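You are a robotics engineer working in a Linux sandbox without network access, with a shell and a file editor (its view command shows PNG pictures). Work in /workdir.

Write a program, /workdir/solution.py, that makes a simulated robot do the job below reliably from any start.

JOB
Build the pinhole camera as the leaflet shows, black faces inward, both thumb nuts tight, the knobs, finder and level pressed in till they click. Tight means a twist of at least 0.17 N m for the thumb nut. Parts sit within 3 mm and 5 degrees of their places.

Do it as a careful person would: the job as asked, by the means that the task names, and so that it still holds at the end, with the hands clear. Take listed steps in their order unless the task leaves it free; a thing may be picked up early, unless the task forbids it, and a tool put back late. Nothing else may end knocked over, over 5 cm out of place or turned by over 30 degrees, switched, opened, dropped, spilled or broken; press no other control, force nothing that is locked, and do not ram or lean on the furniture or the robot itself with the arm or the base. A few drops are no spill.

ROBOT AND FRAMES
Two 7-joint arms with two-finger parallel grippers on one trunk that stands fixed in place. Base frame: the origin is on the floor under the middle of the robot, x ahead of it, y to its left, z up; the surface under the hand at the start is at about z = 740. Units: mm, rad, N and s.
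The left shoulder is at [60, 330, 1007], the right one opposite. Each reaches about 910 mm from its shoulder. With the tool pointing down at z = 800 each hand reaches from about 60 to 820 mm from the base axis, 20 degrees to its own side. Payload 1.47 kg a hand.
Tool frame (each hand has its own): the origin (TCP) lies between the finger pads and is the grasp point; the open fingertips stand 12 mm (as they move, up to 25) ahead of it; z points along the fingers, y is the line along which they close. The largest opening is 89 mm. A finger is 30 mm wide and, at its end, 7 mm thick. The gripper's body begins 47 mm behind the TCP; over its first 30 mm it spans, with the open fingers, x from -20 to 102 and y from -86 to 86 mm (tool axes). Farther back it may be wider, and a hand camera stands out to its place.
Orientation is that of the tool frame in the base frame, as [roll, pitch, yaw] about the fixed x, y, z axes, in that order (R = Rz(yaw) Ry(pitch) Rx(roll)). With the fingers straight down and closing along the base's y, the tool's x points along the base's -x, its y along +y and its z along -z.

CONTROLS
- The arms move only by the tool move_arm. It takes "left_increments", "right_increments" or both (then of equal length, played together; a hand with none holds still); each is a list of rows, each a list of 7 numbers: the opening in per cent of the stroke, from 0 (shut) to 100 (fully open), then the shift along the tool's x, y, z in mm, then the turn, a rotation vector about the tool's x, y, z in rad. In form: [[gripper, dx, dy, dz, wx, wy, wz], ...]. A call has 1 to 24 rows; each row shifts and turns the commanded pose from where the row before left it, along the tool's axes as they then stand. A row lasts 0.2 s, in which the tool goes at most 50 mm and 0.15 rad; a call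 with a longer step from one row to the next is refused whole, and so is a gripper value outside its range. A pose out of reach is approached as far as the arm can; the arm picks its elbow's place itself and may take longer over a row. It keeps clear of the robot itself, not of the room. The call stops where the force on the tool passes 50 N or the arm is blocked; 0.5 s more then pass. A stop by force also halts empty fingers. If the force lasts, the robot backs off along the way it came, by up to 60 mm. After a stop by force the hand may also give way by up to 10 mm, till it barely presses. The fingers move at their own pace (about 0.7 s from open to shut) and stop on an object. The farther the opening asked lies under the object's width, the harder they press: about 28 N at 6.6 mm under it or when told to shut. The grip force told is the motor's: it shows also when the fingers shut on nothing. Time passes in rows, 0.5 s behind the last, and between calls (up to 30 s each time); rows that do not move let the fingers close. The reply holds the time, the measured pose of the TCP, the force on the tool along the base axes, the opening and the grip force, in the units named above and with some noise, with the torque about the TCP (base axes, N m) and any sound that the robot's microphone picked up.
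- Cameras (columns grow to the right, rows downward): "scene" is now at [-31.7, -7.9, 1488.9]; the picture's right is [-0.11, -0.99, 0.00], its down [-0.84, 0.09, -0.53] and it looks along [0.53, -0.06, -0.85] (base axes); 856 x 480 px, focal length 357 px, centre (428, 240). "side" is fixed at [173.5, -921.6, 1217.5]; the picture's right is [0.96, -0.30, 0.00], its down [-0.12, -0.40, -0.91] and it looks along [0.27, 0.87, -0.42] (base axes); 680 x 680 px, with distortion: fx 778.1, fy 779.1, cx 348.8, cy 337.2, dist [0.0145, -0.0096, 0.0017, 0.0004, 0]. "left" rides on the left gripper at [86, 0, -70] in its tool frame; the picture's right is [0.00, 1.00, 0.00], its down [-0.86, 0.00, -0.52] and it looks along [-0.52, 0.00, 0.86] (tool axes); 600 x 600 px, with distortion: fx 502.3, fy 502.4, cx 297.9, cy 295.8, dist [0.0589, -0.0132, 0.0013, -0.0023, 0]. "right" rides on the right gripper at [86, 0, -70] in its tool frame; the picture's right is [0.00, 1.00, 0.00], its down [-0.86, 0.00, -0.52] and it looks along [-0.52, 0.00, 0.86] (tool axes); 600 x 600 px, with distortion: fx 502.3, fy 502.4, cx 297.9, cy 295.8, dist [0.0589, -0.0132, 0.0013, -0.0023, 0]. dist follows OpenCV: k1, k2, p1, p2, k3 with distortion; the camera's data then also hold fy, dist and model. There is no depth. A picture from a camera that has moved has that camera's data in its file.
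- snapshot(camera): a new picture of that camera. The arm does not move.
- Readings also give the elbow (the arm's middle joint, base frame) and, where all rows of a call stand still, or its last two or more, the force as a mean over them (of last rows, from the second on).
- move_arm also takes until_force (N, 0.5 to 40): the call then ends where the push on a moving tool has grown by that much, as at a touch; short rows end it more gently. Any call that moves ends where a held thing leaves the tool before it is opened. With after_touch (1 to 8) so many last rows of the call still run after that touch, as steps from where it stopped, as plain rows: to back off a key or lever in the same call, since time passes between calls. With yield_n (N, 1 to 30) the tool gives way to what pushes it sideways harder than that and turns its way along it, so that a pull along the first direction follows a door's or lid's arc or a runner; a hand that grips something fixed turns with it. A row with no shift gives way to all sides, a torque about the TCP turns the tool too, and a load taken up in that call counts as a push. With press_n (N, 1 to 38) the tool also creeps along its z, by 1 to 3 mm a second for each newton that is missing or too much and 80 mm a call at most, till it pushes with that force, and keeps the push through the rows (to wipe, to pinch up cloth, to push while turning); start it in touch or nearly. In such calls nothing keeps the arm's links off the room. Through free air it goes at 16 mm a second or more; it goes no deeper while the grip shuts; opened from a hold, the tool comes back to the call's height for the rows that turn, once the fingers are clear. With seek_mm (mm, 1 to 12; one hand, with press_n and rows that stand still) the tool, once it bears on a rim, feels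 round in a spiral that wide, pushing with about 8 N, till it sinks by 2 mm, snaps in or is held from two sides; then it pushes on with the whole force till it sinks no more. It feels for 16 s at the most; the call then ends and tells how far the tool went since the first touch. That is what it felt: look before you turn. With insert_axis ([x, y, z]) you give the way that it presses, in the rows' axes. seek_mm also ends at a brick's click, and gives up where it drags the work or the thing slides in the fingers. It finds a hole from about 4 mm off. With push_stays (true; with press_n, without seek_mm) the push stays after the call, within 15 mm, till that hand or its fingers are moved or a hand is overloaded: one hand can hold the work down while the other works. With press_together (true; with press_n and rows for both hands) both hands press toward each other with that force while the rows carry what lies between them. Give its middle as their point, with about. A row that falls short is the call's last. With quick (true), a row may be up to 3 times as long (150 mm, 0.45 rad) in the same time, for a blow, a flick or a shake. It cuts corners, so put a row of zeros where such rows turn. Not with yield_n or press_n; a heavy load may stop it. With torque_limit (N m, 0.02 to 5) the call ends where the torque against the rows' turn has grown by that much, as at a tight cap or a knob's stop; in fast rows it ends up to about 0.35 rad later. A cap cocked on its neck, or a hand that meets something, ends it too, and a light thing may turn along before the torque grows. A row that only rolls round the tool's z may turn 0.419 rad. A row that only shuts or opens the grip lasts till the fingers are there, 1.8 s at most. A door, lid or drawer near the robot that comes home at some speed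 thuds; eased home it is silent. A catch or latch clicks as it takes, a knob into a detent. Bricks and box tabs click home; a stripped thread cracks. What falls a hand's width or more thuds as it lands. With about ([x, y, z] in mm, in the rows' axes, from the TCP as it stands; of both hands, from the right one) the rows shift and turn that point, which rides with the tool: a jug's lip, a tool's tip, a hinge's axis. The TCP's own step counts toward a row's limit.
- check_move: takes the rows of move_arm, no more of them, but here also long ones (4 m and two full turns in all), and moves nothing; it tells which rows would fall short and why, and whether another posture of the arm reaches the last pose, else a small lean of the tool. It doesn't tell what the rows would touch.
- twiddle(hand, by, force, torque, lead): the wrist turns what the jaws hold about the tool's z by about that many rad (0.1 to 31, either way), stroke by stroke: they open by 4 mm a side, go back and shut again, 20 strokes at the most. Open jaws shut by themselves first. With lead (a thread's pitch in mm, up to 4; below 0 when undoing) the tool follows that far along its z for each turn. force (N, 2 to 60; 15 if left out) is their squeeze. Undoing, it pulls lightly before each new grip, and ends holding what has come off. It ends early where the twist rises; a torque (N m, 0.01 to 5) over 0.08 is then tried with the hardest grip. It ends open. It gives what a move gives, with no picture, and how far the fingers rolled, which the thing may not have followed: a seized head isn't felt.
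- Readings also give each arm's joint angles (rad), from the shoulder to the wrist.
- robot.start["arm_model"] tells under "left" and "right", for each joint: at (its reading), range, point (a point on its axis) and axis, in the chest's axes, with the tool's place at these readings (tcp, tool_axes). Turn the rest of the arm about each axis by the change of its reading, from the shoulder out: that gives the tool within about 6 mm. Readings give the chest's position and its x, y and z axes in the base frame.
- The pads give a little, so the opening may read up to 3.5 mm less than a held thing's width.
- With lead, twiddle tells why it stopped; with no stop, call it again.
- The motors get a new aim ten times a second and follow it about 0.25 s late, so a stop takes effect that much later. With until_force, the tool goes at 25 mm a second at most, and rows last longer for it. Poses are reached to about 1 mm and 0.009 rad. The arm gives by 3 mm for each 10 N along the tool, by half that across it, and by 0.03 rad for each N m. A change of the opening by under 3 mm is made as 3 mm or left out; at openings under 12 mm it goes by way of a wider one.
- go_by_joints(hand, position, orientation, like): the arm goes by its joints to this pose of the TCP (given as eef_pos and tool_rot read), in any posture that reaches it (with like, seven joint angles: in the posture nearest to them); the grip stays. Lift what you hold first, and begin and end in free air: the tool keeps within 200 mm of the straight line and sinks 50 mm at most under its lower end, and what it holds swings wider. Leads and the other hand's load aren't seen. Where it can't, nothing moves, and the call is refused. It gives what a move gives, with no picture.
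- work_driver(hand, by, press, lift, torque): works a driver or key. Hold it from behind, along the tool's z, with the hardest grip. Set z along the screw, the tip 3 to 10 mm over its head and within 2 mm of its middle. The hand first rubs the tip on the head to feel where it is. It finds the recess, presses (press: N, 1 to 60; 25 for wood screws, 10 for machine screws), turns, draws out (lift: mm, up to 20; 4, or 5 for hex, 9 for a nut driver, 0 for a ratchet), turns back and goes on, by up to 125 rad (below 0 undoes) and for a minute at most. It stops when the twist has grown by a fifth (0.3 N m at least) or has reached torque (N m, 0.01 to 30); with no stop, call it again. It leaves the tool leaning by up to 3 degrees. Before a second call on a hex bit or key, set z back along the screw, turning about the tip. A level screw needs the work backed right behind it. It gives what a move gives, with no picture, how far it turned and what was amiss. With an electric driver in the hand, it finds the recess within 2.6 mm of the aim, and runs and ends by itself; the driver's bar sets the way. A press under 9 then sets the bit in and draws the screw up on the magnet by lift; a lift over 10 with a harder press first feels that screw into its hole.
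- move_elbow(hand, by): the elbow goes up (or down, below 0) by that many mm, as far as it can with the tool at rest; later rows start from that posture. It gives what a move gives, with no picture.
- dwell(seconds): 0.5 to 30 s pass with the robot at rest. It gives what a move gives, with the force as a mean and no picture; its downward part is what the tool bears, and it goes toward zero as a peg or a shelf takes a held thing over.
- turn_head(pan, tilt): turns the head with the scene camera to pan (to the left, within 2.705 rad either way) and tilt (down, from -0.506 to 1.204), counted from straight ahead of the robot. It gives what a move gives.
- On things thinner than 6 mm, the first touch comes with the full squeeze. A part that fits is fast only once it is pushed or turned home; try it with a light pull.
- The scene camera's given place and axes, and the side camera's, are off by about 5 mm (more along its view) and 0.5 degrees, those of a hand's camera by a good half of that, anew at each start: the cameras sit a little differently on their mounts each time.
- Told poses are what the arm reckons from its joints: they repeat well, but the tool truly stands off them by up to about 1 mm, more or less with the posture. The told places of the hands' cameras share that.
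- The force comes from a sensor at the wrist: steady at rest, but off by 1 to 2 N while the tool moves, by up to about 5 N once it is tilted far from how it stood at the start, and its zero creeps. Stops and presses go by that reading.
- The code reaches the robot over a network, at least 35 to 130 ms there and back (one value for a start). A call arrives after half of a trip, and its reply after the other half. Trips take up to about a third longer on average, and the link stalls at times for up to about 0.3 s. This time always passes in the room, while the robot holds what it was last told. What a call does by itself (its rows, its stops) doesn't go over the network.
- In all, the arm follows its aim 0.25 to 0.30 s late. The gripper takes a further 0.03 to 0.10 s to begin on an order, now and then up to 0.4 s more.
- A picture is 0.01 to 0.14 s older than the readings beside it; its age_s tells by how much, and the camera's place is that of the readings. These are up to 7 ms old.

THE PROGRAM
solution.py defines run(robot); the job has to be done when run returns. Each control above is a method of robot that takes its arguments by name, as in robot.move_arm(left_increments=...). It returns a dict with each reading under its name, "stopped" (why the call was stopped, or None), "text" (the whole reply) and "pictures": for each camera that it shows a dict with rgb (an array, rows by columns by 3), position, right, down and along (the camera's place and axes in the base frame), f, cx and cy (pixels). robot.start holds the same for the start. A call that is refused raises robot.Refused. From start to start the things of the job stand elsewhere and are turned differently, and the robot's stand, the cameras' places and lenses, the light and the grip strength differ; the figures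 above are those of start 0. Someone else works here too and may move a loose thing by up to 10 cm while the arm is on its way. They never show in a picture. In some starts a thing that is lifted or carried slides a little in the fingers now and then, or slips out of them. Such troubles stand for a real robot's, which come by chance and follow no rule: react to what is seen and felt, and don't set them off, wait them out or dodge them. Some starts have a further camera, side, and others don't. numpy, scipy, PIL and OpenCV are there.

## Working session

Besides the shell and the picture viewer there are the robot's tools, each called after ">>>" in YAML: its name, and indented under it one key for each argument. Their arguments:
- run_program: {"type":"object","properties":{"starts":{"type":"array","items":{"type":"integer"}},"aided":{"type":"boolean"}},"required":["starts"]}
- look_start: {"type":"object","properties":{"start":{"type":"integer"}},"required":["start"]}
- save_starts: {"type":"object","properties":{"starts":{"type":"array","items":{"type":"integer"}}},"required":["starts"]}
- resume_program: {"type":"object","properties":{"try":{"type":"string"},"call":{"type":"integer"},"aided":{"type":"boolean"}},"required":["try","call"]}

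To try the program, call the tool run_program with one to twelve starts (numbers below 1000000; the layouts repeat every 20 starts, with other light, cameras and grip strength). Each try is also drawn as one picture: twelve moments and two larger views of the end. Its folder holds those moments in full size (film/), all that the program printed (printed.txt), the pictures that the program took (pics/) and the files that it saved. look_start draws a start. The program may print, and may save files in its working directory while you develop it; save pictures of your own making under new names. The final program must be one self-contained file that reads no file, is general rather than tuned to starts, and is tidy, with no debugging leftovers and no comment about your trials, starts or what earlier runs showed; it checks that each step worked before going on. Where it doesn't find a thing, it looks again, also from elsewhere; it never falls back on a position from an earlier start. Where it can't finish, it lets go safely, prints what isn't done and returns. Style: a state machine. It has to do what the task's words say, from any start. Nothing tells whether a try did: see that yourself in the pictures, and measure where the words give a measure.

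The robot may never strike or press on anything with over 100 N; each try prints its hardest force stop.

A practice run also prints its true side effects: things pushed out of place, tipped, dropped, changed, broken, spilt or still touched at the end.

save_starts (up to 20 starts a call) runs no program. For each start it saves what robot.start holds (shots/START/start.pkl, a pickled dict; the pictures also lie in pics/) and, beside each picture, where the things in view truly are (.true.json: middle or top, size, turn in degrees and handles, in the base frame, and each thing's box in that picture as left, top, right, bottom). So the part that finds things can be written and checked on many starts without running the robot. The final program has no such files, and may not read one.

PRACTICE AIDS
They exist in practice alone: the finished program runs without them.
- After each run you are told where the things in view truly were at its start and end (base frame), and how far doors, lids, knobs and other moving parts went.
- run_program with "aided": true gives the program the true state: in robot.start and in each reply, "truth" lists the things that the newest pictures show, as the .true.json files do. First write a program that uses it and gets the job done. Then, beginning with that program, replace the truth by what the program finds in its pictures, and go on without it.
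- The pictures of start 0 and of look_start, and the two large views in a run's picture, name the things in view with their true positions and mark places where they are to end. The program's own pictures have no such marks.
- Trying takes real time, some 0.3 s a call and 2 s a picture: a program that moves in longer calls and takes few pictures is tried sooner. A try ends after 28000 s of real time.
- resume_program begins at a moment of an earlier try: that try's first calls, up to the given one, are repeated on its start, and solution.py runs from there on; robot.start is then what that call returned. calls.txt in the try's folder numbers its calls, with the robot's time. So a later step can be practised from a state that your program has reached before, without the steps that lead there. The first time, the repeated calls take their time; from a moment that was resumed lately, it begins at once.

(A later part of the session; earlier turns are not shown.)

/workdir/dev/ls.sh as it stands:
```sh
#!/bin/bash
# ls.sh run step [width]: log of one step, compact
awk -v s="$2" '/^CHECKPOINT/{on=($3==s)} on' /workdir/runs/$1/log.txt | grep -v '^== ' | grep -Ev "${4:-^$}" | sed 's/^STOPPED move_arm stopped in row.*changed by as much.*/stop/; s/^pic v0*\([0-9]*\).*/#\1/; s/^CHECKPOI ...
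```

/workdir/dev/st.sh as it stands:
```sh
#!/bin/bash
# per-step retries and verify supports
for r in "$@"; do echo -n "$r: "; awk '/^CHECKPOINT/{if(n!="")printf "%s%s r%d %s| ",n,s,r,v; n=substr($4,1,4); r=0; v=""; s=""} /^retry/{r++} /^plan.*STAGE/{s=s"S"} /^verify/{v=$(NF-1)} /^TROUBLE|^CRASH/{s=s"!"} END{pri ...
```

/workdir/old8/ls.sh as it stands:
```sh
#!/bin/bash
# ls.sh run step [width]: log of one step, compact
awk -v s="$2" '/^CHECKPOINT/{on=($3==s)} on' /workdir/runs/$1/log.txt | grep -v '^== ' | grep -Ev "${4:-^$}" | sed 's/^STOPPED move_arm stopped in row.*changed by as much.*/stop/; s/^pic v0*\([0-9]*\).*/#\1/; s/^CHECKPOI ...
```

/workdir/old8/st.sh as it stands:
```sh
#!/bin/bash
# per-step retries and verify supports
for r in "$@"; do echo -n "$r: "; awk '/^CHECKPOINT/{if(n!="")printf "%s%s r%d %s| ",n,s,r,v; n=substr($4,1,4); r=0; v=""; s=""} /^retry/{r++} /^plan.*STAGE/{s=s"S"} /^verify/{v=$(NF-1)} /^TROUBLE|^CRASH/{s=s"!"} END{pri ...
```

>>> run_program:
  starts: [76,77,78,79,80,81,82,83,85,86,90,95]

```text
start 76: the program ran to its end; ended at 481 s after 340 calls; force stops 0; side effects: none; picture: runs/037_start76/film.png
truly, at the start (base frame, mm): camera base middle [527.0, -121.0, 790.0], turned -100.0 degrees; end block middle [732.0, 171.0, 775.0], turned 102.0 degrees; light baffle middle [451.0, 337.0, 778.0], turned -7.0 degrees; film roller middle [480.0, -410.0, 790.0], turned -90.0 degrees; end block middle [752.0, -393.0, 775.0], turned -123.0 degrees; light baffle middle [441.0, 258.0, 778.0], turned -7.0 degrees; film roller middle [480.0, -470.0, 790.0], turned -90.0 degrees; film roll middle [471.0, 28.0, 772.0], turned 36.0 degrees; empty spool middle [428.0, 148.0, 794.0], turned -97.0 degrees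; front panel middle [630.0, 45.0, 775.0], turned -179.0 degrees; window panel middle [599.0, 274.0, 779.0], turned -97.0 degrees; pinhole plate middle [507.0, 139.0, 778.0], turned -97.0 degrees; sliding shutter middle [581.0, 130.0, 792.0], turned -97.0 degrees; top plate middle [622.0, -375.0, 772.0], turned -90.0 degrees; thumb nut middle [403.0, -301.0, 747.0], turned 36.0 degrees; thumb nut middle [351.0, -170.0, 747.0], turned 97.0 degrees
truly, at the end (base frame, mm): camera base middle [528.0, -121.0, 790.0], turned -100.0 degrees; end block middle [732.0, 171.0, 775.0], turned 102.0 degrees; light baffle middle [450.0, 337.0, 778.0], turned -7.0 degrees; film roller middle [549.0, -93.0, 786.0], turned -57.0 degrees; end block middle [752.0, -393.0, 775.0], turned -123.0 degrees; light baffle middle [580.0, 0.0, 744.0], turned 27.0 degrees; film roller middle [538.0, -154.0, 786.0], turned 6.0 degrees; film roll middle [471.0, 28.0, 772.0], turned 36.0 degrees; empty spool middle [428.0, 148.0, 794.0], turned -97.0 degrees; front panel middle [632.0, 78.0, 759.0], turned -172.0 degrees; window panel middle [599.0, 274.0, 779.0], turned -97.0 degrees; pinhole plate middle [507.0, 139.0, 778.0], turned -97.0 degrees; sliding shutter middle [581.0, 131.0, 792.0], turned -97.0 degrees; top plate middle [622.0, -375.0, 772.0], turned -90.0 degrees; thumb nut middle [403.0, -301.0, 747.0], turned 36.0 degrees; thumb nut middle [351.0, -170.0, 747.0], turned 97.0 degrees
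carry: the part has slipped out of the fingers
carry: the part has slipped out of the fingers
make_plan: no way to take the baffle
make_plan: no way to take the baffle
inspect: the baffle isn't where it was seen
inspect: the baffle isn't where it was seen
make_plan: no way to take the baffle
make_plan: no way to take the baffle
grip: the fingers met something
grip: the fingers met something
Not done: baffle, baffle, film roll, spool, end block, end block, front panel, window panel, pinhole plate, top plate, thumb nut, thumb nut, knob, knob, level, finder, shutter

start 77: the program ran to its end; ended at 1585 s after 919 calls; force stops 0; side effects: none; picture: runs/037_start77/film.png
truly, at the start (base frame, mm): camera base middle [333.0, -130.0, 790.0], turned 18.0 degrees; end block middle [274.0, 163.0, 775.0], turned -33.0 degrees; light baffle middle [412.0, 297.0, 778.0], turned 14.0 degrees; film roller middle [391.0, -450.0, 790.0], turned -89.0 degrees; end block middle [554.0, -130.0, 775.0], turned 126.0 degrees; light baffle middle [431.0, 220.0, 778.0], turned 14.0 degrees; film roller middle [391.0, -510.0, 790.0], turned -89.0 degrees; film roll middle [500.0, 10.0, 772.0], turned 31.0 degrees; empty spool middle [458.0, 113.0, 794.0], turned -76.0 degrees; front panel middle [302.0, 21.0, 749.0], turned -71.0 degrees; window panel middle [574.0, 291.0, 779.0], turned -76.0 degrees; pinhole plate middle [535.0, 132.0, 778.0], turned -76.0 degrees; sliding shutter middle [607.0, 150.0, 792.0], turned -76.0 degrees; top plate middle [532.0, -414.0, 772.0], turned -89.0 degrees; thumb nut middle [437.0, 25.0, 747.0], turned -121.0 degrees; thumb nut middle [345.0, -427.0, 747.0], turned 1.0 degrees
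truly, at the end (base frame, mm): camera base middle [333.0, -125.0, 790.0], turned 11.0 degrees; end block middle [254.0, -141.0, 789.0], turned -169.0 degrees; light baffle middle [365.0, -125.0, 788.0], turned 11.0 degrees; film roller middle [300.0, -116.0, 786.0], turned -46.0 degrees; end block middle [412.0, -110.0, 789.0], turned 11.0 degrees; light baffle middle [304.0, -138.0, 788.0], turned 11.0 degrees; film roller middle [360.0, -104.0, 786.0], turned -39.0 degrees; film roll middle [281.0, -136.0, 786.0], turned -53.0 degrees; empty spool middle [385.0, -115.0, 786.0], turned -78.0 degrees; front panel middle [339.0, -150.0, 789.0], turned 11.0 degrees; window panel middle [329.0, -101.0, 789.0], turned -169.0 degrees; pinhole plate middle [338.0, -145.0, 788.0], turned -169.0 degrees; sliding shutter middle [339.0, -155.0, 802.0], turned 11.0 degrees; top plate middle [333.0, -125.0, 828.0], turned 11.0 degrees; thumb nut middle [254.0, -141.0, 839.0], turned 22.0 degrees; thumb nut middle [411.0, -109.0, 839.0], turned 134.0 degrees
grip: the part has slipped out of the fingers
grip: the fingers met something
inspect: the knob isn't where it was seen
The camera is built.

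start 78: the program ran to its end; ended at 1346 s after 783 calls; force stops 0; side effects: none; picture: runs/037_start78/film.png
truly, at the start (base frame, mm): camera base middle [476.0, -67.0, 790.0], turned 10.0 degrees; end block middle [729.0, -317.0, 775.0], turned 2.0 degrees; light baffle middle [493.0, 284.0, 778.0], turned 2.0 degrees; film roller middle [442.0, -317.0, 790.0], turned -96.0 degrees; end block middle [649.0, -125.0, 775.0], turned -90.0 degrees; light baffle middle [496.0, 204.0, 778.0], turned 2.0 degrees; film roller middle [436.0, -377.0, 790.0], turned -96.0 degrees; film roll middle [349.0, -110.0, 772.0], turned -167.0 degrees; empty spool middle [501.0, 94.0, 794.0], turned -88.0 degrees; front panel middle [515.0, 385.0, 775.0], turned 10.0 degrees; window panel middle [650.0, 245.0, 779.0], turned -88.0 degrees; pinhole plate middle [580.0, 97.0, 778.0], turned -88.0 degrees; sliding shutter middle [654.0, 100.0, 792.0], turned -88.0 degrees; top plate middle [587.0, -297.0, 772.0], turned -96.0 degrees; thumb nut middle [652.0, -186.0, 747.0], turned 72.0 degrees; thumb nut middle [610.0, 12.0, 747.0], turned 156.0 degrees
truly, at the end (base frame, mm): camera base middle [475.0, -73.0, 790.0], turned 8.0 degrees; end block middle [553.0, -61.0, 789.0], turned 9.0 degrees; light baffle middle [506.0, -75.0, 788.0], turned 8.0 degrees; film roller middle [441.0, -62.0, 786.0], turned -65.0 degrees; end block middle [395.0, -85.0, 789.0], turned -172.0 degrees; light baffle middle [445.0, -84.0, 788.0], turned 8.0 degrees; film roller middle [503.0, -53.0, 786.0], turned -66.0 degrees; film roll middle [422.0, -81.0, 786.0], turned 170.0 degrees; empty spool middle [527.0, -65.0, 786.0], turned -99.0 degrees; front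 panel middle [479.0, -98.0, 789.0], turned 9.0 degrees; window panel middle [471.0, -48.0, 789.0], turned -172.0 degrees; pinhole plate middle [478.0, -94.0, 788.0], turned -171.0 degrees; sliding shutter middle [479.0, -103.0, 802.0], turned 9.0 degrees; top plate middle [475.0, -73.0, 828.0], turned 8.0 degrees; thumb nut middle [554.0, -61.0, 839.0], turned -144.0 degrees; thumb nut middle [395.0, -85.0, 839.0], turned -58.0 degrees
The camera is built.

start 79: the program ran to its end; ended at 1409 s after 802 calls; force stops 0; side effects: none; picture: runs/037_start79/film.png
truly, at the start (base frame, mm): camera base middle [470.0, 20.0, 790.0], turned -1.0 degrees; end block middle [364.0, 221.0, 775.0], turned -114.0 degrees; light baffle middle [454.0, 477.0, 778.0], turned 1.0 degrees; film roller middle [430.0, -260.0, 790.0], turned -90.0 degrees; end block middle [324.0, -131.0, 775.0], turned -139.0 degrees; light baffle middle [455.0, 397.0, 778.0], turned 1.0 degrees; film roller middle [430.0, -320.0, 790.0], turned -90.0 degrees; film roll middle [336.0, 388.0, 772.0], turned 150.0 degrees; empty spool middle [457.0, 287.0, 794.0], turned -89.0 degrees; front panel middle [534.0, 433.0, 779.0], turned -89.0 degrees; window panel middle [609.0, 434.0, 779.0], turned -89.0 degrees; pinhole plate middle [536.0, 288.0, 778.0], turned -89.0 degrees; sliding shutter middle [610.0, 289.0, 792.0], turned -89.0 degrees; top plate middle [572.0, -225.0, 772.0], turned -90.0 degrees; thumb nut middle [347.0, 37.0, 747.0], turned -91.0 degrees; thumb nut middle [548.0, -349.0, 765.0], turned 92.0 degrees
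truly, at the end (base frame, mm): camera base middle [469.0, 21.0, 790.0], turned -5.0 degrees; end block middle [549.0, 15.0, 789.0], turned -6.0 degrees; light baffle middle [500.0, 12.0, 788.0], turned -6.0 degrees; film roller middle [440.0, 39.0, 786.0], turned -75.0 degrees; end block middle [389.0, 28.0, 789.0], turned 175.0 degrees; light baffle middle [438.0, 17.0, 788.0], turned -5.0 degrees; film roller middle [501.0, 34.0, 786.0], turned -62.0 degrees; film roll middle [417.0, 25.0, 786.0], turned 143.0 degrees; empty spool middle [522.0, 17.0, 786.0], turned -123.0 degrees; front panel middle [466.0, -4.0, 789.0], turned -5.0 degrees; window panel middle [472.0, 46.0, 789.0], turned 175.0 degrees; pinhole plate middle [466.0, 2.0, 788.0], turned 175.0 degrees; sliding shutter middle [466.0, -9.0, 802.0], turned 175.0 degrees; top plate middle [469.0, 21.0, 828.0], turned -5.0 degrees; thumb nut middle [390.0, 27.0, 839.0], turned -67.0 degrees; thumb nut middle [549.0, 14.0, 839.0], turned -113.0 degrees
carry: the part has slipped out of the fingers
grip: the part has slipped out of the fingers
The camera is built.

start 80: the program ran to its end; ended at 1293 s after 725 calls; force stops 0; side effects: none; picture: runs/037_start80/film.png
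truly, at the start (base frame, mm): camera base middle [430.0, -100.0, 790.0], turned -90.0 degrees; end block middle [330.0, -160.0, 775.0], turned 109.0 degrees; light baffle middle [441.0, 316.0, 778.0], turned -13.0 degrees; film roller middle [356.0, -448.0, 790.0], turned -91.0 degrees; end block middle [587.0, -79.0, 775.0], turned 77.0 degrees; light baffle middle [424.0, 238.0, 778.0], turned -13.0 degrees; film roller middle [355.0, -508.0, 790.0], turned -91.0 degrees; film roll middle [256.0, 193.0, 772.0], turned -66.0 degrees; empty spool middle [399.0, 130.0, 794.0], turned -103.0 degrees; front panel middle [509.0, 254.0, 779.0], turned -103.0 degrees; window panel middle [582.0, 237.0, 779.0], turned -103.0 degrees; pinhole plate middle [476.0, 113.0, 778.0], turned -103.0 degrees; sliding shutter middle [549.0, 96.0, 792.0], turned -103.0 degrees; top plate middle [499.0, -416.0, 772.0], turned -91.0 degrees; thumb nut middle [501.0, 12.0, 747.0], turned -26.0 degrees; thumb nut middle [351.0, -80.0, 747.0], turned 151.0 degrees
truly, at the end (base frame, mm): camera base middle [431.0, -98.0, 790.0], turned -89.0 degrees; end block middle [432.0, -178.0, 789.0], turned -89.0 degrees; light baffle middle [425.0, -129.0, 788.0], turned -89.0 degrees; film roller middle [447.0, -67.0, 786.0], turned -77.0 degrees; end block middle [430.0, -18.0, 789.0], turned 91.0 degrees; light baffle middle [424.0, -67.0, 788.0], turned -89.0 degrees; film roller middle [447.0, -129.0, 786.0], turned -36.0 degrees; film roll middle [431.0, -45.0, 786.0], turned 52.0 degrees; empty spool middle [432.0, -151.0, 786.0], turned -116.0 degrees; front panel middle [406.0, -97.0, 789.0], turned -89.0 degrees; window panel middle [456.0, -97.0, 789.0], turned 90.0 degrees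; pinhole plate middle [410.0, -98.0, 788.0], turned -89.0 degrees; sliding shutter middle [401.0, -97.0, 802.0], turned -89.0 degrees; top plate middle [432.0, -98.0, 828.0], turned -89.0 degrees; thumb nut middle [431.0, -18.0, 839.0], turned 131.0 degrees; thumb nut middle [432.0, -178.0, 839.0], turned 127.0 degrees
The camera is built.

start 81: the program ran to its end; ended at 1466 s after 842 calls; force stops 0; side effects: none; picture: runs/037_start81/film.png
truly, at the start (base frame, mm): camera base middle [464.0, 74.0, 790.0], turned 88.0 degrees; end block middle [281.0, 109.0, 775.0], turned 99.0 degrees; light baffle middle [438.0, 445.0, 778.0], turned -2.0 degrees; film roller middle [380.0, -210.0, 790.0], turned -90.0 degrees; end block middle [278.0, -223.0, 775.0], turned 6.0 degrees; light baffle middle [435.0, 365.0, 778.0], turned -2.0 degrees; film roller middle [380.0, -270.0, 790.0], turned -90.0 degrees; film roll middle [351.0, 39.0, 772.0], turned -140.0 degrees; empty spool middle [431.0, 255.0, 794.0], turned -92.0 degrees; front panel middle [303.0, 314.0, 749.0], turned 96.0 degrees; window panel middle [591.0, 395.0, 779.0], turned -92.0 degrees; pinhole plate middle [511.0, 252.0, 778.0], turned -92.0 degrees; sliding shutter middle [585.0, 250.0, 792.0], turned -92.0 degrees; top plate middle [522.0, -175.0, 772.0], turned -90.0 degrees; thumb nut middle [481.0, -316.0, 747.0], turned 118.0 degrees; thumb nut middle [261.0, -130.0, 747.0], turned -52.0 degrees
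truly, at the end (base frame, mm): camera base middle [462.0, 70.0, 790.0], turned 85.0 degrees; end block middle [455.0, -10.0, 789.0], turned -95.0 degrees; light baffle middle [471.0, 100.0, 788.0], turned -95.0 degrees; film roller middle [444.0, 41.0, 786.0], turned -65.0 degrees; end block middle [469.0, 150.0, 789.0], turned 85.0 degrees; light baffle middle [466.0, 39.0, 788.0], turned 85.0 degrees; film roller middle [449.0, 102.0, 786.0], turned -27.0 degrees; film roll middle [458.0, 18.0, 787.0], turned -22.0 degrees; empty spool middle [467.0, 123.0, 786.0], turned -113.0 degrees; front panel middle [487.0, 67.0, 789.0], turned 85.0 degrees; window panel middle [437.0, 72.0, 789.0], turned -95.0 degrees; pinhole plate middle [482.0, 67.0, 788.0], turned -95.0 degrees; sliding shutter middle [492.0, 66.0, 802.0], turned 85.0 degrees; top plate middle [462.0, 70.0, 828.0], turned 85.0 degrees; thumb nut middle [469.0, 150.0, 839.0], turned -159.0 degrees; thumb nut middle [456.0, -9.0, 839.0], turned 117.0 degrees
unjam: the end block sticks 9.2 mm over its seat
The camera is built.

start 82: the program ran to its end; ended at 1455 s after 827 calls; force stops 0; side effects: none; picture: runs/037_start82/film.png
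truly, at the start (base frame, mm): camera base middle [437.0, 84.0, 790.0], turned -153.0 degrees; end block middle [725.0, -74.0, 775.0], turned 167.0 degrees; light baffle middle [550.0, 519.0, 778.0], turned -1.0 degrees; film roller middle [497.0, -214.0, 790.0], turned -86.0 degrees; end block middle [635.0, 226.0, 775.0], turned 54.0 degrees; light baffle middle [549.0, 439.0, 778.0], turned -1.0 degrees; film roller middle [502.0, -274.0, 790.0], turned -86.0 degrees; film roll middle [521.0, 221.0, 772.0], turned 90.0 degrees; empty spool middle [548.0, 329.0, 794.0], turned -91.0 degrees; front panel middle [428.0, 539.0, 749.0], turned 69.0 degrees; window panel middle [705.0, 472.0, 779.0], turned -91.0 degrees; pinhole plate middle [627.0, 328.0, 778.0], turned -91.0 degrees; sliding shutter middle [702.0, 327.0, 792.0], turned -91.0 degrees; top plate middle [636.0, -168.0, 772.0], turned -86.0 degrees; thumb nut middle [362.0, -168.0, 747.0], turned -101.0 degrees; thumb nut middle [345.0, -49.0, 747.0], turned -77.0 degrees
truly, at the end (base frame, mm): camera base middle [440.0, 83.0, 790.0], turned -156.0 degrees; end block middle [367.0, 51.0, 789.0], turned -158.0 degrees; light baffle middle [409.0, 76.0, 788.0], turned 23.0 degrees; film roller middle [474.0, 80.0, 786.0], turned -43.0 degrees; end block middle [513.0, 115.0, 789.0], turned 23.0 degrees; light baffle middle [465.0, 101.0, 788.0], turned -156.0 degrees; film roller middle [418.0, 56.0, 786.0], turned 73.0 degrees; film roll middle [489.0, 104.0, 786.0], turned 135.0 degrees; empty spool middle [391.0, 62.0, 786.0], turned -137.0 degrees; front panel middle [430.0, 106.0, 789.0], turned -156.0 degrees; window panel middle [449.0, 59.0, 789.0], turned 24.0 degrees; pinhole plate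 middle [433.0, 101.0, 788.0], turned -156.0 degrees; sliding shutter middle [428.0, 110.0, 802.0], turned -156.0 degrees; top plate middle [440.0, 83.0, 828.0], turned -157.0 degrees; thumb nut middle [366.0, 51.0, 839.0], turned 32.0 degrees; thumb nut middle [513.0, 115.0, 839.0], turned 46.0 degrees
carry: the part has slipped out of the fingers
carry: the part has slipped out of the fingers
The camera is built.

start 83: the program ran to its end; ended at 1402 s after 788 calls; force stops 0; side effects: none; picture: runs/037_start83/film.png
truly, at the start (base frame, mm): camera base middle [493.0, -31.0, 790.0], turned -133.0 degrees; end block middle [740.0, 126.0, 775.0], turned -1.0 degrees; light baffle middle [480.0, 385.0, 778.0], turned 0.0 degrees; film roller middle [480.0, -310.0, 790.0], turned -90.0 degrees; end block middle [335.0, -179.0, 775.0], turned -2.0 degrees; light baffle middle [480.0, 305.0, 778.0], turned 0.0 degrees; film roller middle [480.0, -370.0, 790.0], turned -90.0 degrees; film roll middle [677.0, 47.0, 772.0], turned 128.0 degrees; empty spool middle [480.0, 195.0, 794.0], turned -90.0 degrees; front panel middle [623.0, 470.0, 775.0], turned 19.0 degrees; window panel middle [635.0, 340.0, 779.0], turned -90.0 degrees; pinhole plate middle [559.0, 195.0, 778.0], turned -90.0 degrees; sliding shutter middle [634.0, 195.0, 792.0], turned -90.0 degrees; top plate middle [622.0, -275.0, 772.0], turned -90.0 degrees; thumb nut middle [597.0, 102.0, 747.0], turned -139.0 degrees; thumb nut middle [404.0, -191.0, 747.0], turned 102.0 degrees
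truly, at the end (base frame, mm): camera base middle [494.0, -33.0, 790.0], turned -132.0 degrees; end block middle [548.0, 26.0, 789.0], turned 48.0 degrees; light baffle middle [469.0, -52.0, 788.0], turned 48.0 degrees; film roller middle [527.0, -21.0, 786.0], turned -57.0 degrees; end block middle [441.0, -93.0, 789.0], turned -132.0 degrees; light baffle middle [511.0, -6.0, 788.0], turned -132.0 degrees; film roller middle [486.0, -67.0, 786.0], turned -58.0 degrees; film roll middle [530.0, 6.0, 786.0], turned 46.0 degrees; empty spool middle [459.0, -73.0, 786.0], turned -103.0 degrees; front panel middle [475.0, -16.0, 789.0], turned -132.0 degrees; window panel middle [513.0, -50.0, 789.0], turned -132.0 degrees; pinhole plate middle [479.0, -20.0, 788.0], turned -132.0 degrees; sliding shutter middle [472.0, -13.0, 802.0], turned -132.0 degrees; top plate middle [494.0, -33.0, 828.0], turned -132.0 degrees; thumb nut middle [548.0, 26.0, 839.0], turned -9.0 degrees; thumb nut middle [441.0, -93.0, 839.0], turned -123.0 degrees
approach: the knob isn't seen before the fingers
inspect: the knob isn't where it was seen
grip: the fingers met something
The camera is built.

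start 85: the program ran to its end; ended at 1486 s after 836 calls; force stops 0; side effects: none; picture: runs/037_start85/film.png
truly, at the start (base frame, mm): camera base middle [426.0, 107.0, 790.0], turned -100.0 degrees; end block middle [597.0, 249.0, 775.0], turned 34.0 degrees; light baffle middle [292.0, 460.0, 778.0], turned 7.0 degrees; film roller middle [455.0, -175.0, 790.0], turned -89.0 degrees; end block middle [534.0, 120.0, 775.0], turned -97.0 degrees; light baffle middle [301.0, 381.0, 778.0], turned 7.0 degrees; film roller middle [457.0, -235.0, 790.0], turned -89.0 degrees; film roll middle [612.0, 73.0, 772.0], turned 8.0 degrees; empty spool middle [314.0, 272.0, 794.0], turned -83.0 degrees; front panel middle [377.0, 425.0, 779.0], turned -83.0 degrees; window panel middle [451.0, 434.0, 779.0], turned -83.0 degrees; pinhole plate middle [393.0, 281.0, 778.0], turned -83.0 degrees; sliding shutter middle [467.0, 290.0, 792.0], turned -83.0 degrees; top plate middle [597.0, -136.0, 772.0], turned -89.0 degrees; thumb nut middle [297.0, -149.0, 747.0], turned -148.0 degrees; thumb nut middle [319.0, -319.0, 747.0], turned 85.0 degrees
truly, at the end (base frame, mm): camera base middle [426.0, 108.0, 790.0], turned -100.0 degrees; end block middle [411.0, 29.0, 789.0], turned -99.0 degrees; light baffle middle [414.0, 78.0, 788.0], turned -100.0 degrees; film roller middle [447.0, 135.0, 786.0], turned -55.0 degrees; end block middle [440.0, 186.0, 789.0], turned 80.0 degrees; light baffle middle [425.0, 139.0, 788.0], turned 80.0 degrees; film roller middle [436.0, 74.0, 786.0], turned -55.0 degrees; film roll middle [435.0, 159.0, 786.0], turned -130.0 degrees; empty spool middle [417.0, 55.0, 786.0], turned -82.0 degrees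; front panel middle [401.0, 111.0, 789.0], turned -100.0 degrees; window panel middle [450.0, 103.0, 789.0], turned 80.0 degrees; pinhole plate middle [405.0, 110.0, 788.0], turned -100.0 degrees; sliding shutter middle [396.0, 113.0, 802.0], turned 79.0 degrees; top plate middle [426.0, 108.0, 828.0], turned -100.0 degrees; thumb nut middle [440.0, 186.0, 839.0], turned -46.0 degrees; thumb nut middle [412.0, 29.0, 839.0], turned 156.0 degrees
carry: the part has slipped out of the fingers
approach: the thumb nut isn't seen before the fingers
inspect: the thumb nut isn't where it was seen
The camera is built.

start 86: the program ran to its end; ended at 1358 s after 763 calls; force stops 0; side effects: none; picture: runs/037_start86/film.png
truly, at the start (base frame, mm): camera base middle [272.0, -122.0, 790.0], turned 80.0 degrees; end block middle [398.0, -72.0, 775.0], turned 63.0 degrees; light baffle middle [279.0, 323.0, 778.0], turned 12.0 degrees; film roller middle [378.0, -322.0, 790.0], turned -89.0 degrees; end block middle [585.0, 35.0, 775.0], turned -112.0 degrees; light baffle middle [295.0, 244.0, 778.0], turned 12.0 degrees; film roller middle [379.0, -382.0, 790.0], turned -89.0 degrees; film roll middle [272.0, -252.0, 772.0], turned -81.0 degrees; empty spool middle [317.0, 136.0, 794.0], turned -78.0 degrees; front panel middle [356.0, 513.0, 749.0], turned -18.0 degrees; window panel middle [440.0, 310.0, 779.0], turned -78.0 degrees; pinhole plate middle [395.0, 152.0, 778.0], turned -78.0 degrees; sliding shutter middle [468.0, 167.0, 792.0], turned -78.0 degrees; top plate middle [520.0, -285.0, 772.0], turned -89.0 degrees; thumb nut middle [583.0, -249.0, 747.0], turned 170.0 degrees; thumb nut middle [299.0, -341.0, 747.0],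 turned -57.0 degrees
truly, at the end (base frame, mm): camera base middle [266.0, -120.0, 790.0], turned 80.0 degrees; end block middle [251.0, -199.0, 789.0], turned -100.0 degrees; light baffle middle [277.0, -91.0, 788.0], turned -100.0 degrees; film roller middle [245.0, -147.0, 786.0], turned -55.0 degrees; end block middle [280.0, -41.0, 789.0], turned 80.0 degrees; light baffle middle [266.0, -151.0, 788.0], turned 80.0 degrees; film roller middle [256.0, -87.0, 786.0], turned -41.0 degrees; film roll middle [256.0, -172.0, 787.0], turned -44.0 degrees; empty spool middle [275.0, -68.0, 786.0], turned -127.0 degrees; front panel middle [290.0, -125.0, 789.0], turned 80.0 degrees; window panel middle [241.0, -116.0, 789.0], turned -100.0 degrees; pinhole plate middle [285.0, -124.0, 788.0], turned -100.0 degrees; sliding shutter middle [295.0, -126.0, 802.0], turned 80.0 degrees; top plate middle [266.0, -120.0, 828.0], turned 80.0 degrees; thumb nut middle [280.0, -41.0, 839.0], turned -13.0 degrees; thumb nut middle [251.0, -198.0, 839.0], turned 52.0 degrees
The camera is built.

start 90: the program ran to its end; ended at 1449 s after 807 calls; force stops 0; side effects: none; picture: runs/037_start90/film.png
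truly, at the start (base frame, mm): camera base middle [461.0, 34.0, 790.0], turned -76.0 degrees; end block middle [637.0, 39.0, 775.0], turned 178.0 degrees; light baffle middle [461.0, 456.0, 778.0], turned 4.0 degrees; film roller middle [487.0, -286.0, 790.0], turned -87.0 degrees; end block middle [638.0, 159.0, 775.0], turned 164.0 degrees; light baffle middle [466.0, 376.0, 778.0], turned 4.0 degrees; film roller middle [490.0, -346.0, 790.0], turned -87.0 degrees; film roll middle [356.0, 215.0, 772.0], turned -109.0 degrees; empty spool middle [473.0, 267.0, 794.0], turned -86.0 degrees; front panel middle [349.0, 321.0, 775.0], turned -119.0 degrees; window panel middle [619.0, 421.0, 779.0], turned -86.0 degrees; pinhole plate middle [552.0, 272.0, 778.0], turned -86.0 degrees; sliding shutter middle [626.0, 276.0, 792.0], turned -86.0 degrees; top plate middle [627.0, -243.0, 772.0], turned -87.0 degrees; thumb nut middle [294.0, -123.0, 747.0], turned 126.0 degrees; thumb nut middle [554.0, -198.0, 765.0], turned 4.0 degrees
truly, at the end (base frame, mm): camera base middle [462.0, 32.0, 790.0], turned -74.0 degrees; end block middle [484.0, -44.0, 789.0], turned -73.0 degrees; light baffle middle [464.0, 1.0, 788.0], turned -74.0 degrees; film roller middle [469.0, 66.0, 786.0], turned 20.0 degrees; end block middle [439.0, 109.0, 789.0], turned 106.0 degrees; light baffle middle [447.0, 60.0, 788.0], turned 106.0 degrees; film roller middle [486.0, 7.0, 786.0], turned -39.0 degrees; film roll middle [447.0, 83.0, 787.0], turned 143.0 degrees; empty spool middle [476.0, -18.0, 786.0], turned -100.0 degrees; front panel middle [438.0, 25.0, 789.0], turned -74.0 degrees; window panel middle [486.0, 40.0, 789.0], turned 106.0 degrees; pinhole plate middle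 [442.0, 26.0, 788.0], turned -74.0 degrees; sliding shutter middle [433.0, 24.0, 802.0], turned -74.0 degrees; top plate middle [461.0, 33.0, 828.0], turned -74.0 degrees; thumb nut middle [440.0, 109.0, 839.0], turned -35.0 degrees; thumb nut middle [484.0, -45.0, 839.0], turned 157.0 degrees
carry: the part has slipped out of the fingers
approach: the thumb nut isn't seen before the fingers
inspect: the thumb nut isn't where it was seen
The camera is built.

start 95: the program ran to its end; ended at 1499 s after 855 calls; force stops 0; side effects: none; picture: runs/037_start95/film.png
truly, at the start (base frame, mm): camera base middle [506.0, -61.0, 790.0], turned 103.0 degrees; end block middle [381.0, -125.0, 775.0], turned 83.0 degrees; light baffle middle [413.0, 342.0, 778.0], turned 1.0 degrees; film roller middle [430.0, -360.0, 790.0], turned -90.0 degrees; end block middle [319.0, -30.0, 775.0], turned 172.0 degrees; light baffle middle [415.0, 262.0, 778.0], turned 1.0 degrees; film roller middle [430.0, -420.0, 790.0], turned -90.0 degrees; film roll middle [608.0, -28.0, 772.0], turned -130.0 degrees; empty spool middle [418.0, 152.0, 794.0], turned -89.0 degrees; front panel middle [770.0, 214.0, 749.0], turned -95.0 degrees; window panel middle [569.0, 300.0, 779.0], turned -89.0 degrees; pinhole plate middle [497.0, 154.0, 778.0], turned -89.0 degrees; sliding shutter middle [572.0, 155.0, 792.0], turned -89.0 degrees; top plate middle [572.0, -325.0, 772.0], turned -90.0 degrees; thumb nut middle [635.0, -111.0, 747.0], turned -122.0 degrees; thumb nut middle [368.0, -370.0, 747.0], turned -31.0 degrees
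truly, at the end (base frame, mm): camera base middle [504.0, -63.0, 790.0], turned 102.0 degrees; end block middle [520.0, -141.0, 789.0], turned -79.0 degrees; light baffle middle [504.0, -31.0, 788.0], turned -78.0 degrees; film roller middle [495.0, -97.0, 786.0], turned -93.0 degrees; end block middle [488.0, 16.0, 789.0], turned 102.0 degrees; light baffle middle [516.0, -92.0, 788.0], turned 102.0 degrees; film roller middle [482.0, -36.0, 786.0], turned -76.0 degrees; film roll middle [515.0, -115.0, 786.0], turned -44.0 degrees; empty spool middle [493.0, -11.0, 786.0], turned -105.0 degrees; front panel middle [529.0, -59.0, 789.0], turned 102.0 degrees; window panel middle [479.0, -68.0, 789.0], turned -78.0 degrees; pinhole plate middle [524.0, -60.0, 788.0], turned -78.0 degrees; sliding shutter middle [533.0, -58.0, 802.0], turned -78.0 degrees; top plate middle [504.0, -63.0, 828.0], turned 102.0 degrees; thumb nut middle [520.0, -141.0, 839.0], turned -84.0 degrees; thumb nut middle [488.0, 16.0, 839.0], turned 135.0 degrees
grip: the part has slipped out of the fingers
carry: the part has slipped out of the fingers
The camera is built.
```

```bash
cd /workdir/dev; ./st.sh 037_start{76,77,78,79,80,81,82,83,85,86,90,95}; ./ls.sh 037_start83 9 130 '^base|^host' | cut -c1-1500; echo; ./ls.sh 037_start76 2 110 '^base|^host|^leaning|^told' | cut -c1-4000
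```

```text
037_start76: roll r0 0.84| roll! r0 0.75| baff!!!!!!!S!S! r0 
037_start77: roll r0 0.86| roll r0 0.72| baff r0 0.62| baff r0 0.54| film r0 0.68| spoo r0 0.86| end! r0 0.71| endS!S r0 0.77| fronS r1 0.74| wind r0 0.96| pinh r0 0.55| top r8 0.82| thum r0 0.79| thum r0 0.79| knob r0 | knob r0 | knob!S r0 0.76| knobS r1 0.61| leve r0 0.63| findS r8 0.76| shut r1 0.62
037_start78: roll r0 0.75| roll r0 0.79| baff r0 0.57| baff r0 0.42| film r1 0.66| spoo r0 0.84| end r0 0.68| end r0 0.84| fron r0 0.75| wind r0 0.98| pinh r0 0.61| top r0 0.85| thum r0 0.79| thum r0 0.81| knob r0 | knob r0 | knobSSS r5 0.74| knob r0 0.85| leve r3 0.80| findS r0 0.77| shut r0 0.67
037_start79: roll! r0 0.84| roll r0 0.85| baff r0 0.50| baff r0 0.47| film r0 0.70| spoo r0 0.85| end r1 0.66| end r0 0.71| fron r0 0.78| wind r0 0.98| pinh r0 0.69| top r0 0.84| thum!SS r0 0.81| thum r0 0.79| knob r0 | knob r0 | knobS r0 0.74| knob r0 0.82| leve r0 0.82| findS r0 0.80| shut r0 0.72
037_start80: roll r0 0.70| roll r0 0.71| baff r0 0.90| baff r0 0.56| film r0 0.79| spoo r0 0.74| end r0 0.77| end r0 0.45| fron r0 0.74| wind r0 0.97| pinh r0 0.57| top r0 0.83| thum r0 0.83| thum r0 0.75| knob r0 | knob r0 | knobS r1 0.70| knobS r0 0.51| leve r1 0.74| find r0 0.76| shut r0 0.78
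037_start81: roll r0 0.74| roll r0 0.68| baff r0 0.50| baff r0 0.43| film r0 0.68| spoo r0 0.89| end r0 0.49| end! r12 0.68| fronS r0 0.71| wind r0 0.97| pinh r0 0.57| top r0 0.84| thum r0 0.78| thum r0 0.80| knob r0 | knob r0 | knobS r0 0.73| knobS r0 0.61| leve r0 0.71| findS r0 0.78| shut r0 0.85
037_start82: roll r0 0.87| roll!S r0 0.75| baff r0 0.98| baff r0 0.95| film r0 0.78| spoo r0 0.77| end r0 0.78| end r0 0.70| fronS!S r0 0.74| wind r0 0.98| pinh r0 0.69| top r0 0.84| thum r0 0.82| thum r0 0.79| knob r0 | knob r0 | knobS r2 0.79| knobS r0 0.78| leve r0 0.57| find r5 0.85| shut r0 0.68
037_start83: roll r0 0.92| roll r0 0.82| baff r0 0.91| baff r0 0.89| film r0 0.77| spoo r0 0.76| end r0 0.75| end r0 0.60| fron r0 0.67| wind r0 0.97| pinh r0 0.67| top r0 0.84| thum r0 0.74| thum r0 0.79| knob r0 | knob r0 | knobS r0 0.66| knobS!!S!S r0 0.77| leve r5 0.62| find r0 0.75| shut r0 0.77
037_start85: roll r0 0.91| roll r0 0.91| baff r0 0.95| baff r0 0.92| film r0 0.74| spoo r0 0.84| end r0 0.70| end r0 0.72| fron r0 0.81| wind r0 0.94| pinh r0 0.70| top r0 0.86| thum r0 0.82| thum!SS!!S r0 0.77| knob r0 | knob r0 | knobS r0 0.76| knobS r1 0.82| leve r0 0.71| findS r0 0.83| shut r0 0.66
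037_start86: roll r0 0.68| roll r0 0.75| baff r0 0.74| baff r0 0.53| film r0 0.63| spoo r0 0.74| end r0 0.74| end r0 0.67| fronS r0 0.77| wind r0 0.98| pinh r0 0.80| top r0 0.85| thum r0 0.74| thum r0 0.83| knob r0 | knob r0 | knobS r0 0.81| knobS r0 0.64| leve r2 0.75| findS r0 0.77| shut r0 0.76
037_start90: roll!S r0 0.78| roll r0 0.77| baff r0 0.92| baff r0 0.89| film r0 0.74| spoo r0 0.83| end r0 0.72| end r0 0.53| fron r1 0.75| wind r0 0.98| pinh r0 0.63| top r0 0.86| thum r0 0.80| thum!! r0 0.77| knob r0 | knob r0 | knobS r0 0.73| knobS r0 0.81| leve r0 0.75| find r4 0.70| shut r0 0.64
037_start95: roll r0 0.84| roll r0 0.82| baff r0 0.72| baff r0 0.92| film r0 0.75| spoo r0 0.73| end r0 0.79| end r0 0.69| fronS r0 0.74| wind r0 0.98| pinh r0 0.77| top r0 0.86| thum!SS r0 0.76| thum r0 0.83| knob r0 | knob r0 | knobS!S r0 0.76| knob r0 0.68| leve r1 0.74| find r1 0.77| shut r0 0.78
CK step 9 window panel call 293|told apart (0.00 0.00) 0.00 0.00|inspect window panel moved [-1.6 0.3 0.0] 179.99 zz 1.00 merit 1.98 1.00 0.99 -0.96|#44|plan window panel  left 1.51 tip [0.0 0.0 49.0] tilts 0.00 0.00 gap 22 early 0.00|approach window panel moved [0.3 -0.1 0.0] 0.08 zz 1.00 merit 1.87 1.00 0.97 -0.25|#45|gap 6.10 6 [0.3 0.0 0.8]|load [-0.3 0.1 -0.1] [-0.0 0.1] 0.91 38.65|loose [-1.0 0.0 -0.0] [0.0 -0.0] 0.98 44.63|lead 5.98 needs 10.47|#46|load [-0.0 -0.0 -0.1] [-0.0 -0.0] 0.91 39.10|#47|aligned [-0.2 -0.0] [-0.2 0.0 -0.0]|lowered -0.07 [-0.5 -0.3] [-0.7 0.8 4.1]|verify [-0.2 0.0 0.4] [0.0 0.1 -0.0] 0.97 68.67|#48|

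CK step 2 baffle call 114|plan baffle  left 2.44 tip [0.0 0.0 47.5] tilts 0.00 0.00 gap 24 early 0.00|approach baffle moved [-0.8 -0.2 0.0] 0.15 zz 1.00 merit 1.64 0.95 0.68 -1.36|#13|gap 8.00 8 [-0.4 -0.2 0.3]|STOPPED move_arm stopped in row 15 (left hand): the held thing left the tool; the commanded pose is now the me|SOUND heard thud|TROUBLE carry the part has slipped out of the fingers|seek baffle [580.4 0.1 743.9] -0.00 1.67 0.96 0.71|#14|inspect baffle moved [-0.6 0.4 0.0] 0.10 zz -0.00 merit 1.78 0.99 0.79 -0.68|#15|TROUBLE make_plan no way to take the baffle|#16|#17|#18|seek baffle [581.6 0.0 744.0] 0.00 1.40 0.99 0.77|#19|inspect baffle moved [-1.1 0.5 -0.0] 0.04 zz -0.00 merit 1.91 0.98 0.93 -1.01|#20|TROUBLE make_plan no way to take the baffle|#21|#22|#23|#24|#25|#26|#27|seek baffle [595.8 93.6 766.0] 0.00 1.05 0.97 0.32|inspect baffle NOT FOUND [-2.3 -0.2 0.0] 0.58 zz 0.00 merit 0.99 0.95 0.22 -0.10|#28|inspect baffle NOT FOUND [-2.1 -0.2 -0.0] 179.59 zz -0.00 merit 0.84 0.79 0.21 -0.12|#29|TROUBLE inspect the baffle isn't where it was seen|#30|#31|#32|seek baffle [538.3 -87.4 768.4] 0.00 1.21 0.74 0.47|#33|inspect baffle NOT FOUND [-9.4 9.5 -0.0] 179.84 zz 0.00 merit -0.03 -0.49 0.46 -1.11|#34|inspect baffle NOT FOUND [-9.4 9.8 -0.0] 179.96 zz 0.00 merit -0.34 -0.58 0.24 -0.87|#35|TROUBLE inspect the baffle isn't where it was seen|#36|#37|#38|#39|#40|#41|#42|seek baffle [580.4 0.3 744.0] 0.00 0.80 0.95 0.55|inspect baffle moved [-0.2 -0.0 -0.0] 179.78 zz 0.00 merit 1.93 0.99 0.94 -0.94|#43|TROUBLE make_plan no way to take the baffle|#44|#45|#46|#47|#48|#49|#50|seek baffle [581.2 -0.0 744.0] -0.00 0.67 0.96 0.76|inspect baffle moved [-1.0 0.4 0.0] 179.80 zz -0.00 merit 1.79 0.99 0.79 -0.67|#51|TROUBLE make_plan no way to take the baffle|#52|#53|#54|#55|#56|#57|#58|seek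 baffle [684.5 94.1 743.9] -0.00 1.12 0.78 0.33|inspect baffle moved [-3.5 -4.7 0.0] 1.77 zz -0.00 merit 1.46 0.94 0.51 -0.60|#59|inspect baffle moved [4.9 -3.0 -0.0] 178.76 zz -0.00 merit 1.02 0.67 0.35 -0.46|#60|plan baffle STAGE left 17.51 tip [-0.4 0.0 34.2] tilts 15.00 15.00 gap 45 early 1.00|approach baffle moved [-5.2 0.4 -0.0] 0.76 zz -0.00 merit 1.38 0.98 0.51 -0.22|#61|stop|TROUBLE grip the fingers met something|inspect baffle moved [-0.9 -0.5 0.0] 0.88 zz -0.00 merit 1.43 0.98 0.50 -0.31|#62|inspect baffle moved [-0.6 -1.2 -0.0] 0.48 zz -0.00 merit 1.34 0.88 0.49 -0.34|#63|plan baffle STAGE left 17.23 tip [-0.4 0.0 34.2] tilts 14.96 15.00 gap 45 early 1.00|approach baffle moved [0.5 -1.1 0.0] 0.57 zz -0.00 merit 1.10 0.70 0.40 -0.46|#64|stop|TROUBLE grip the fingers met something|
```

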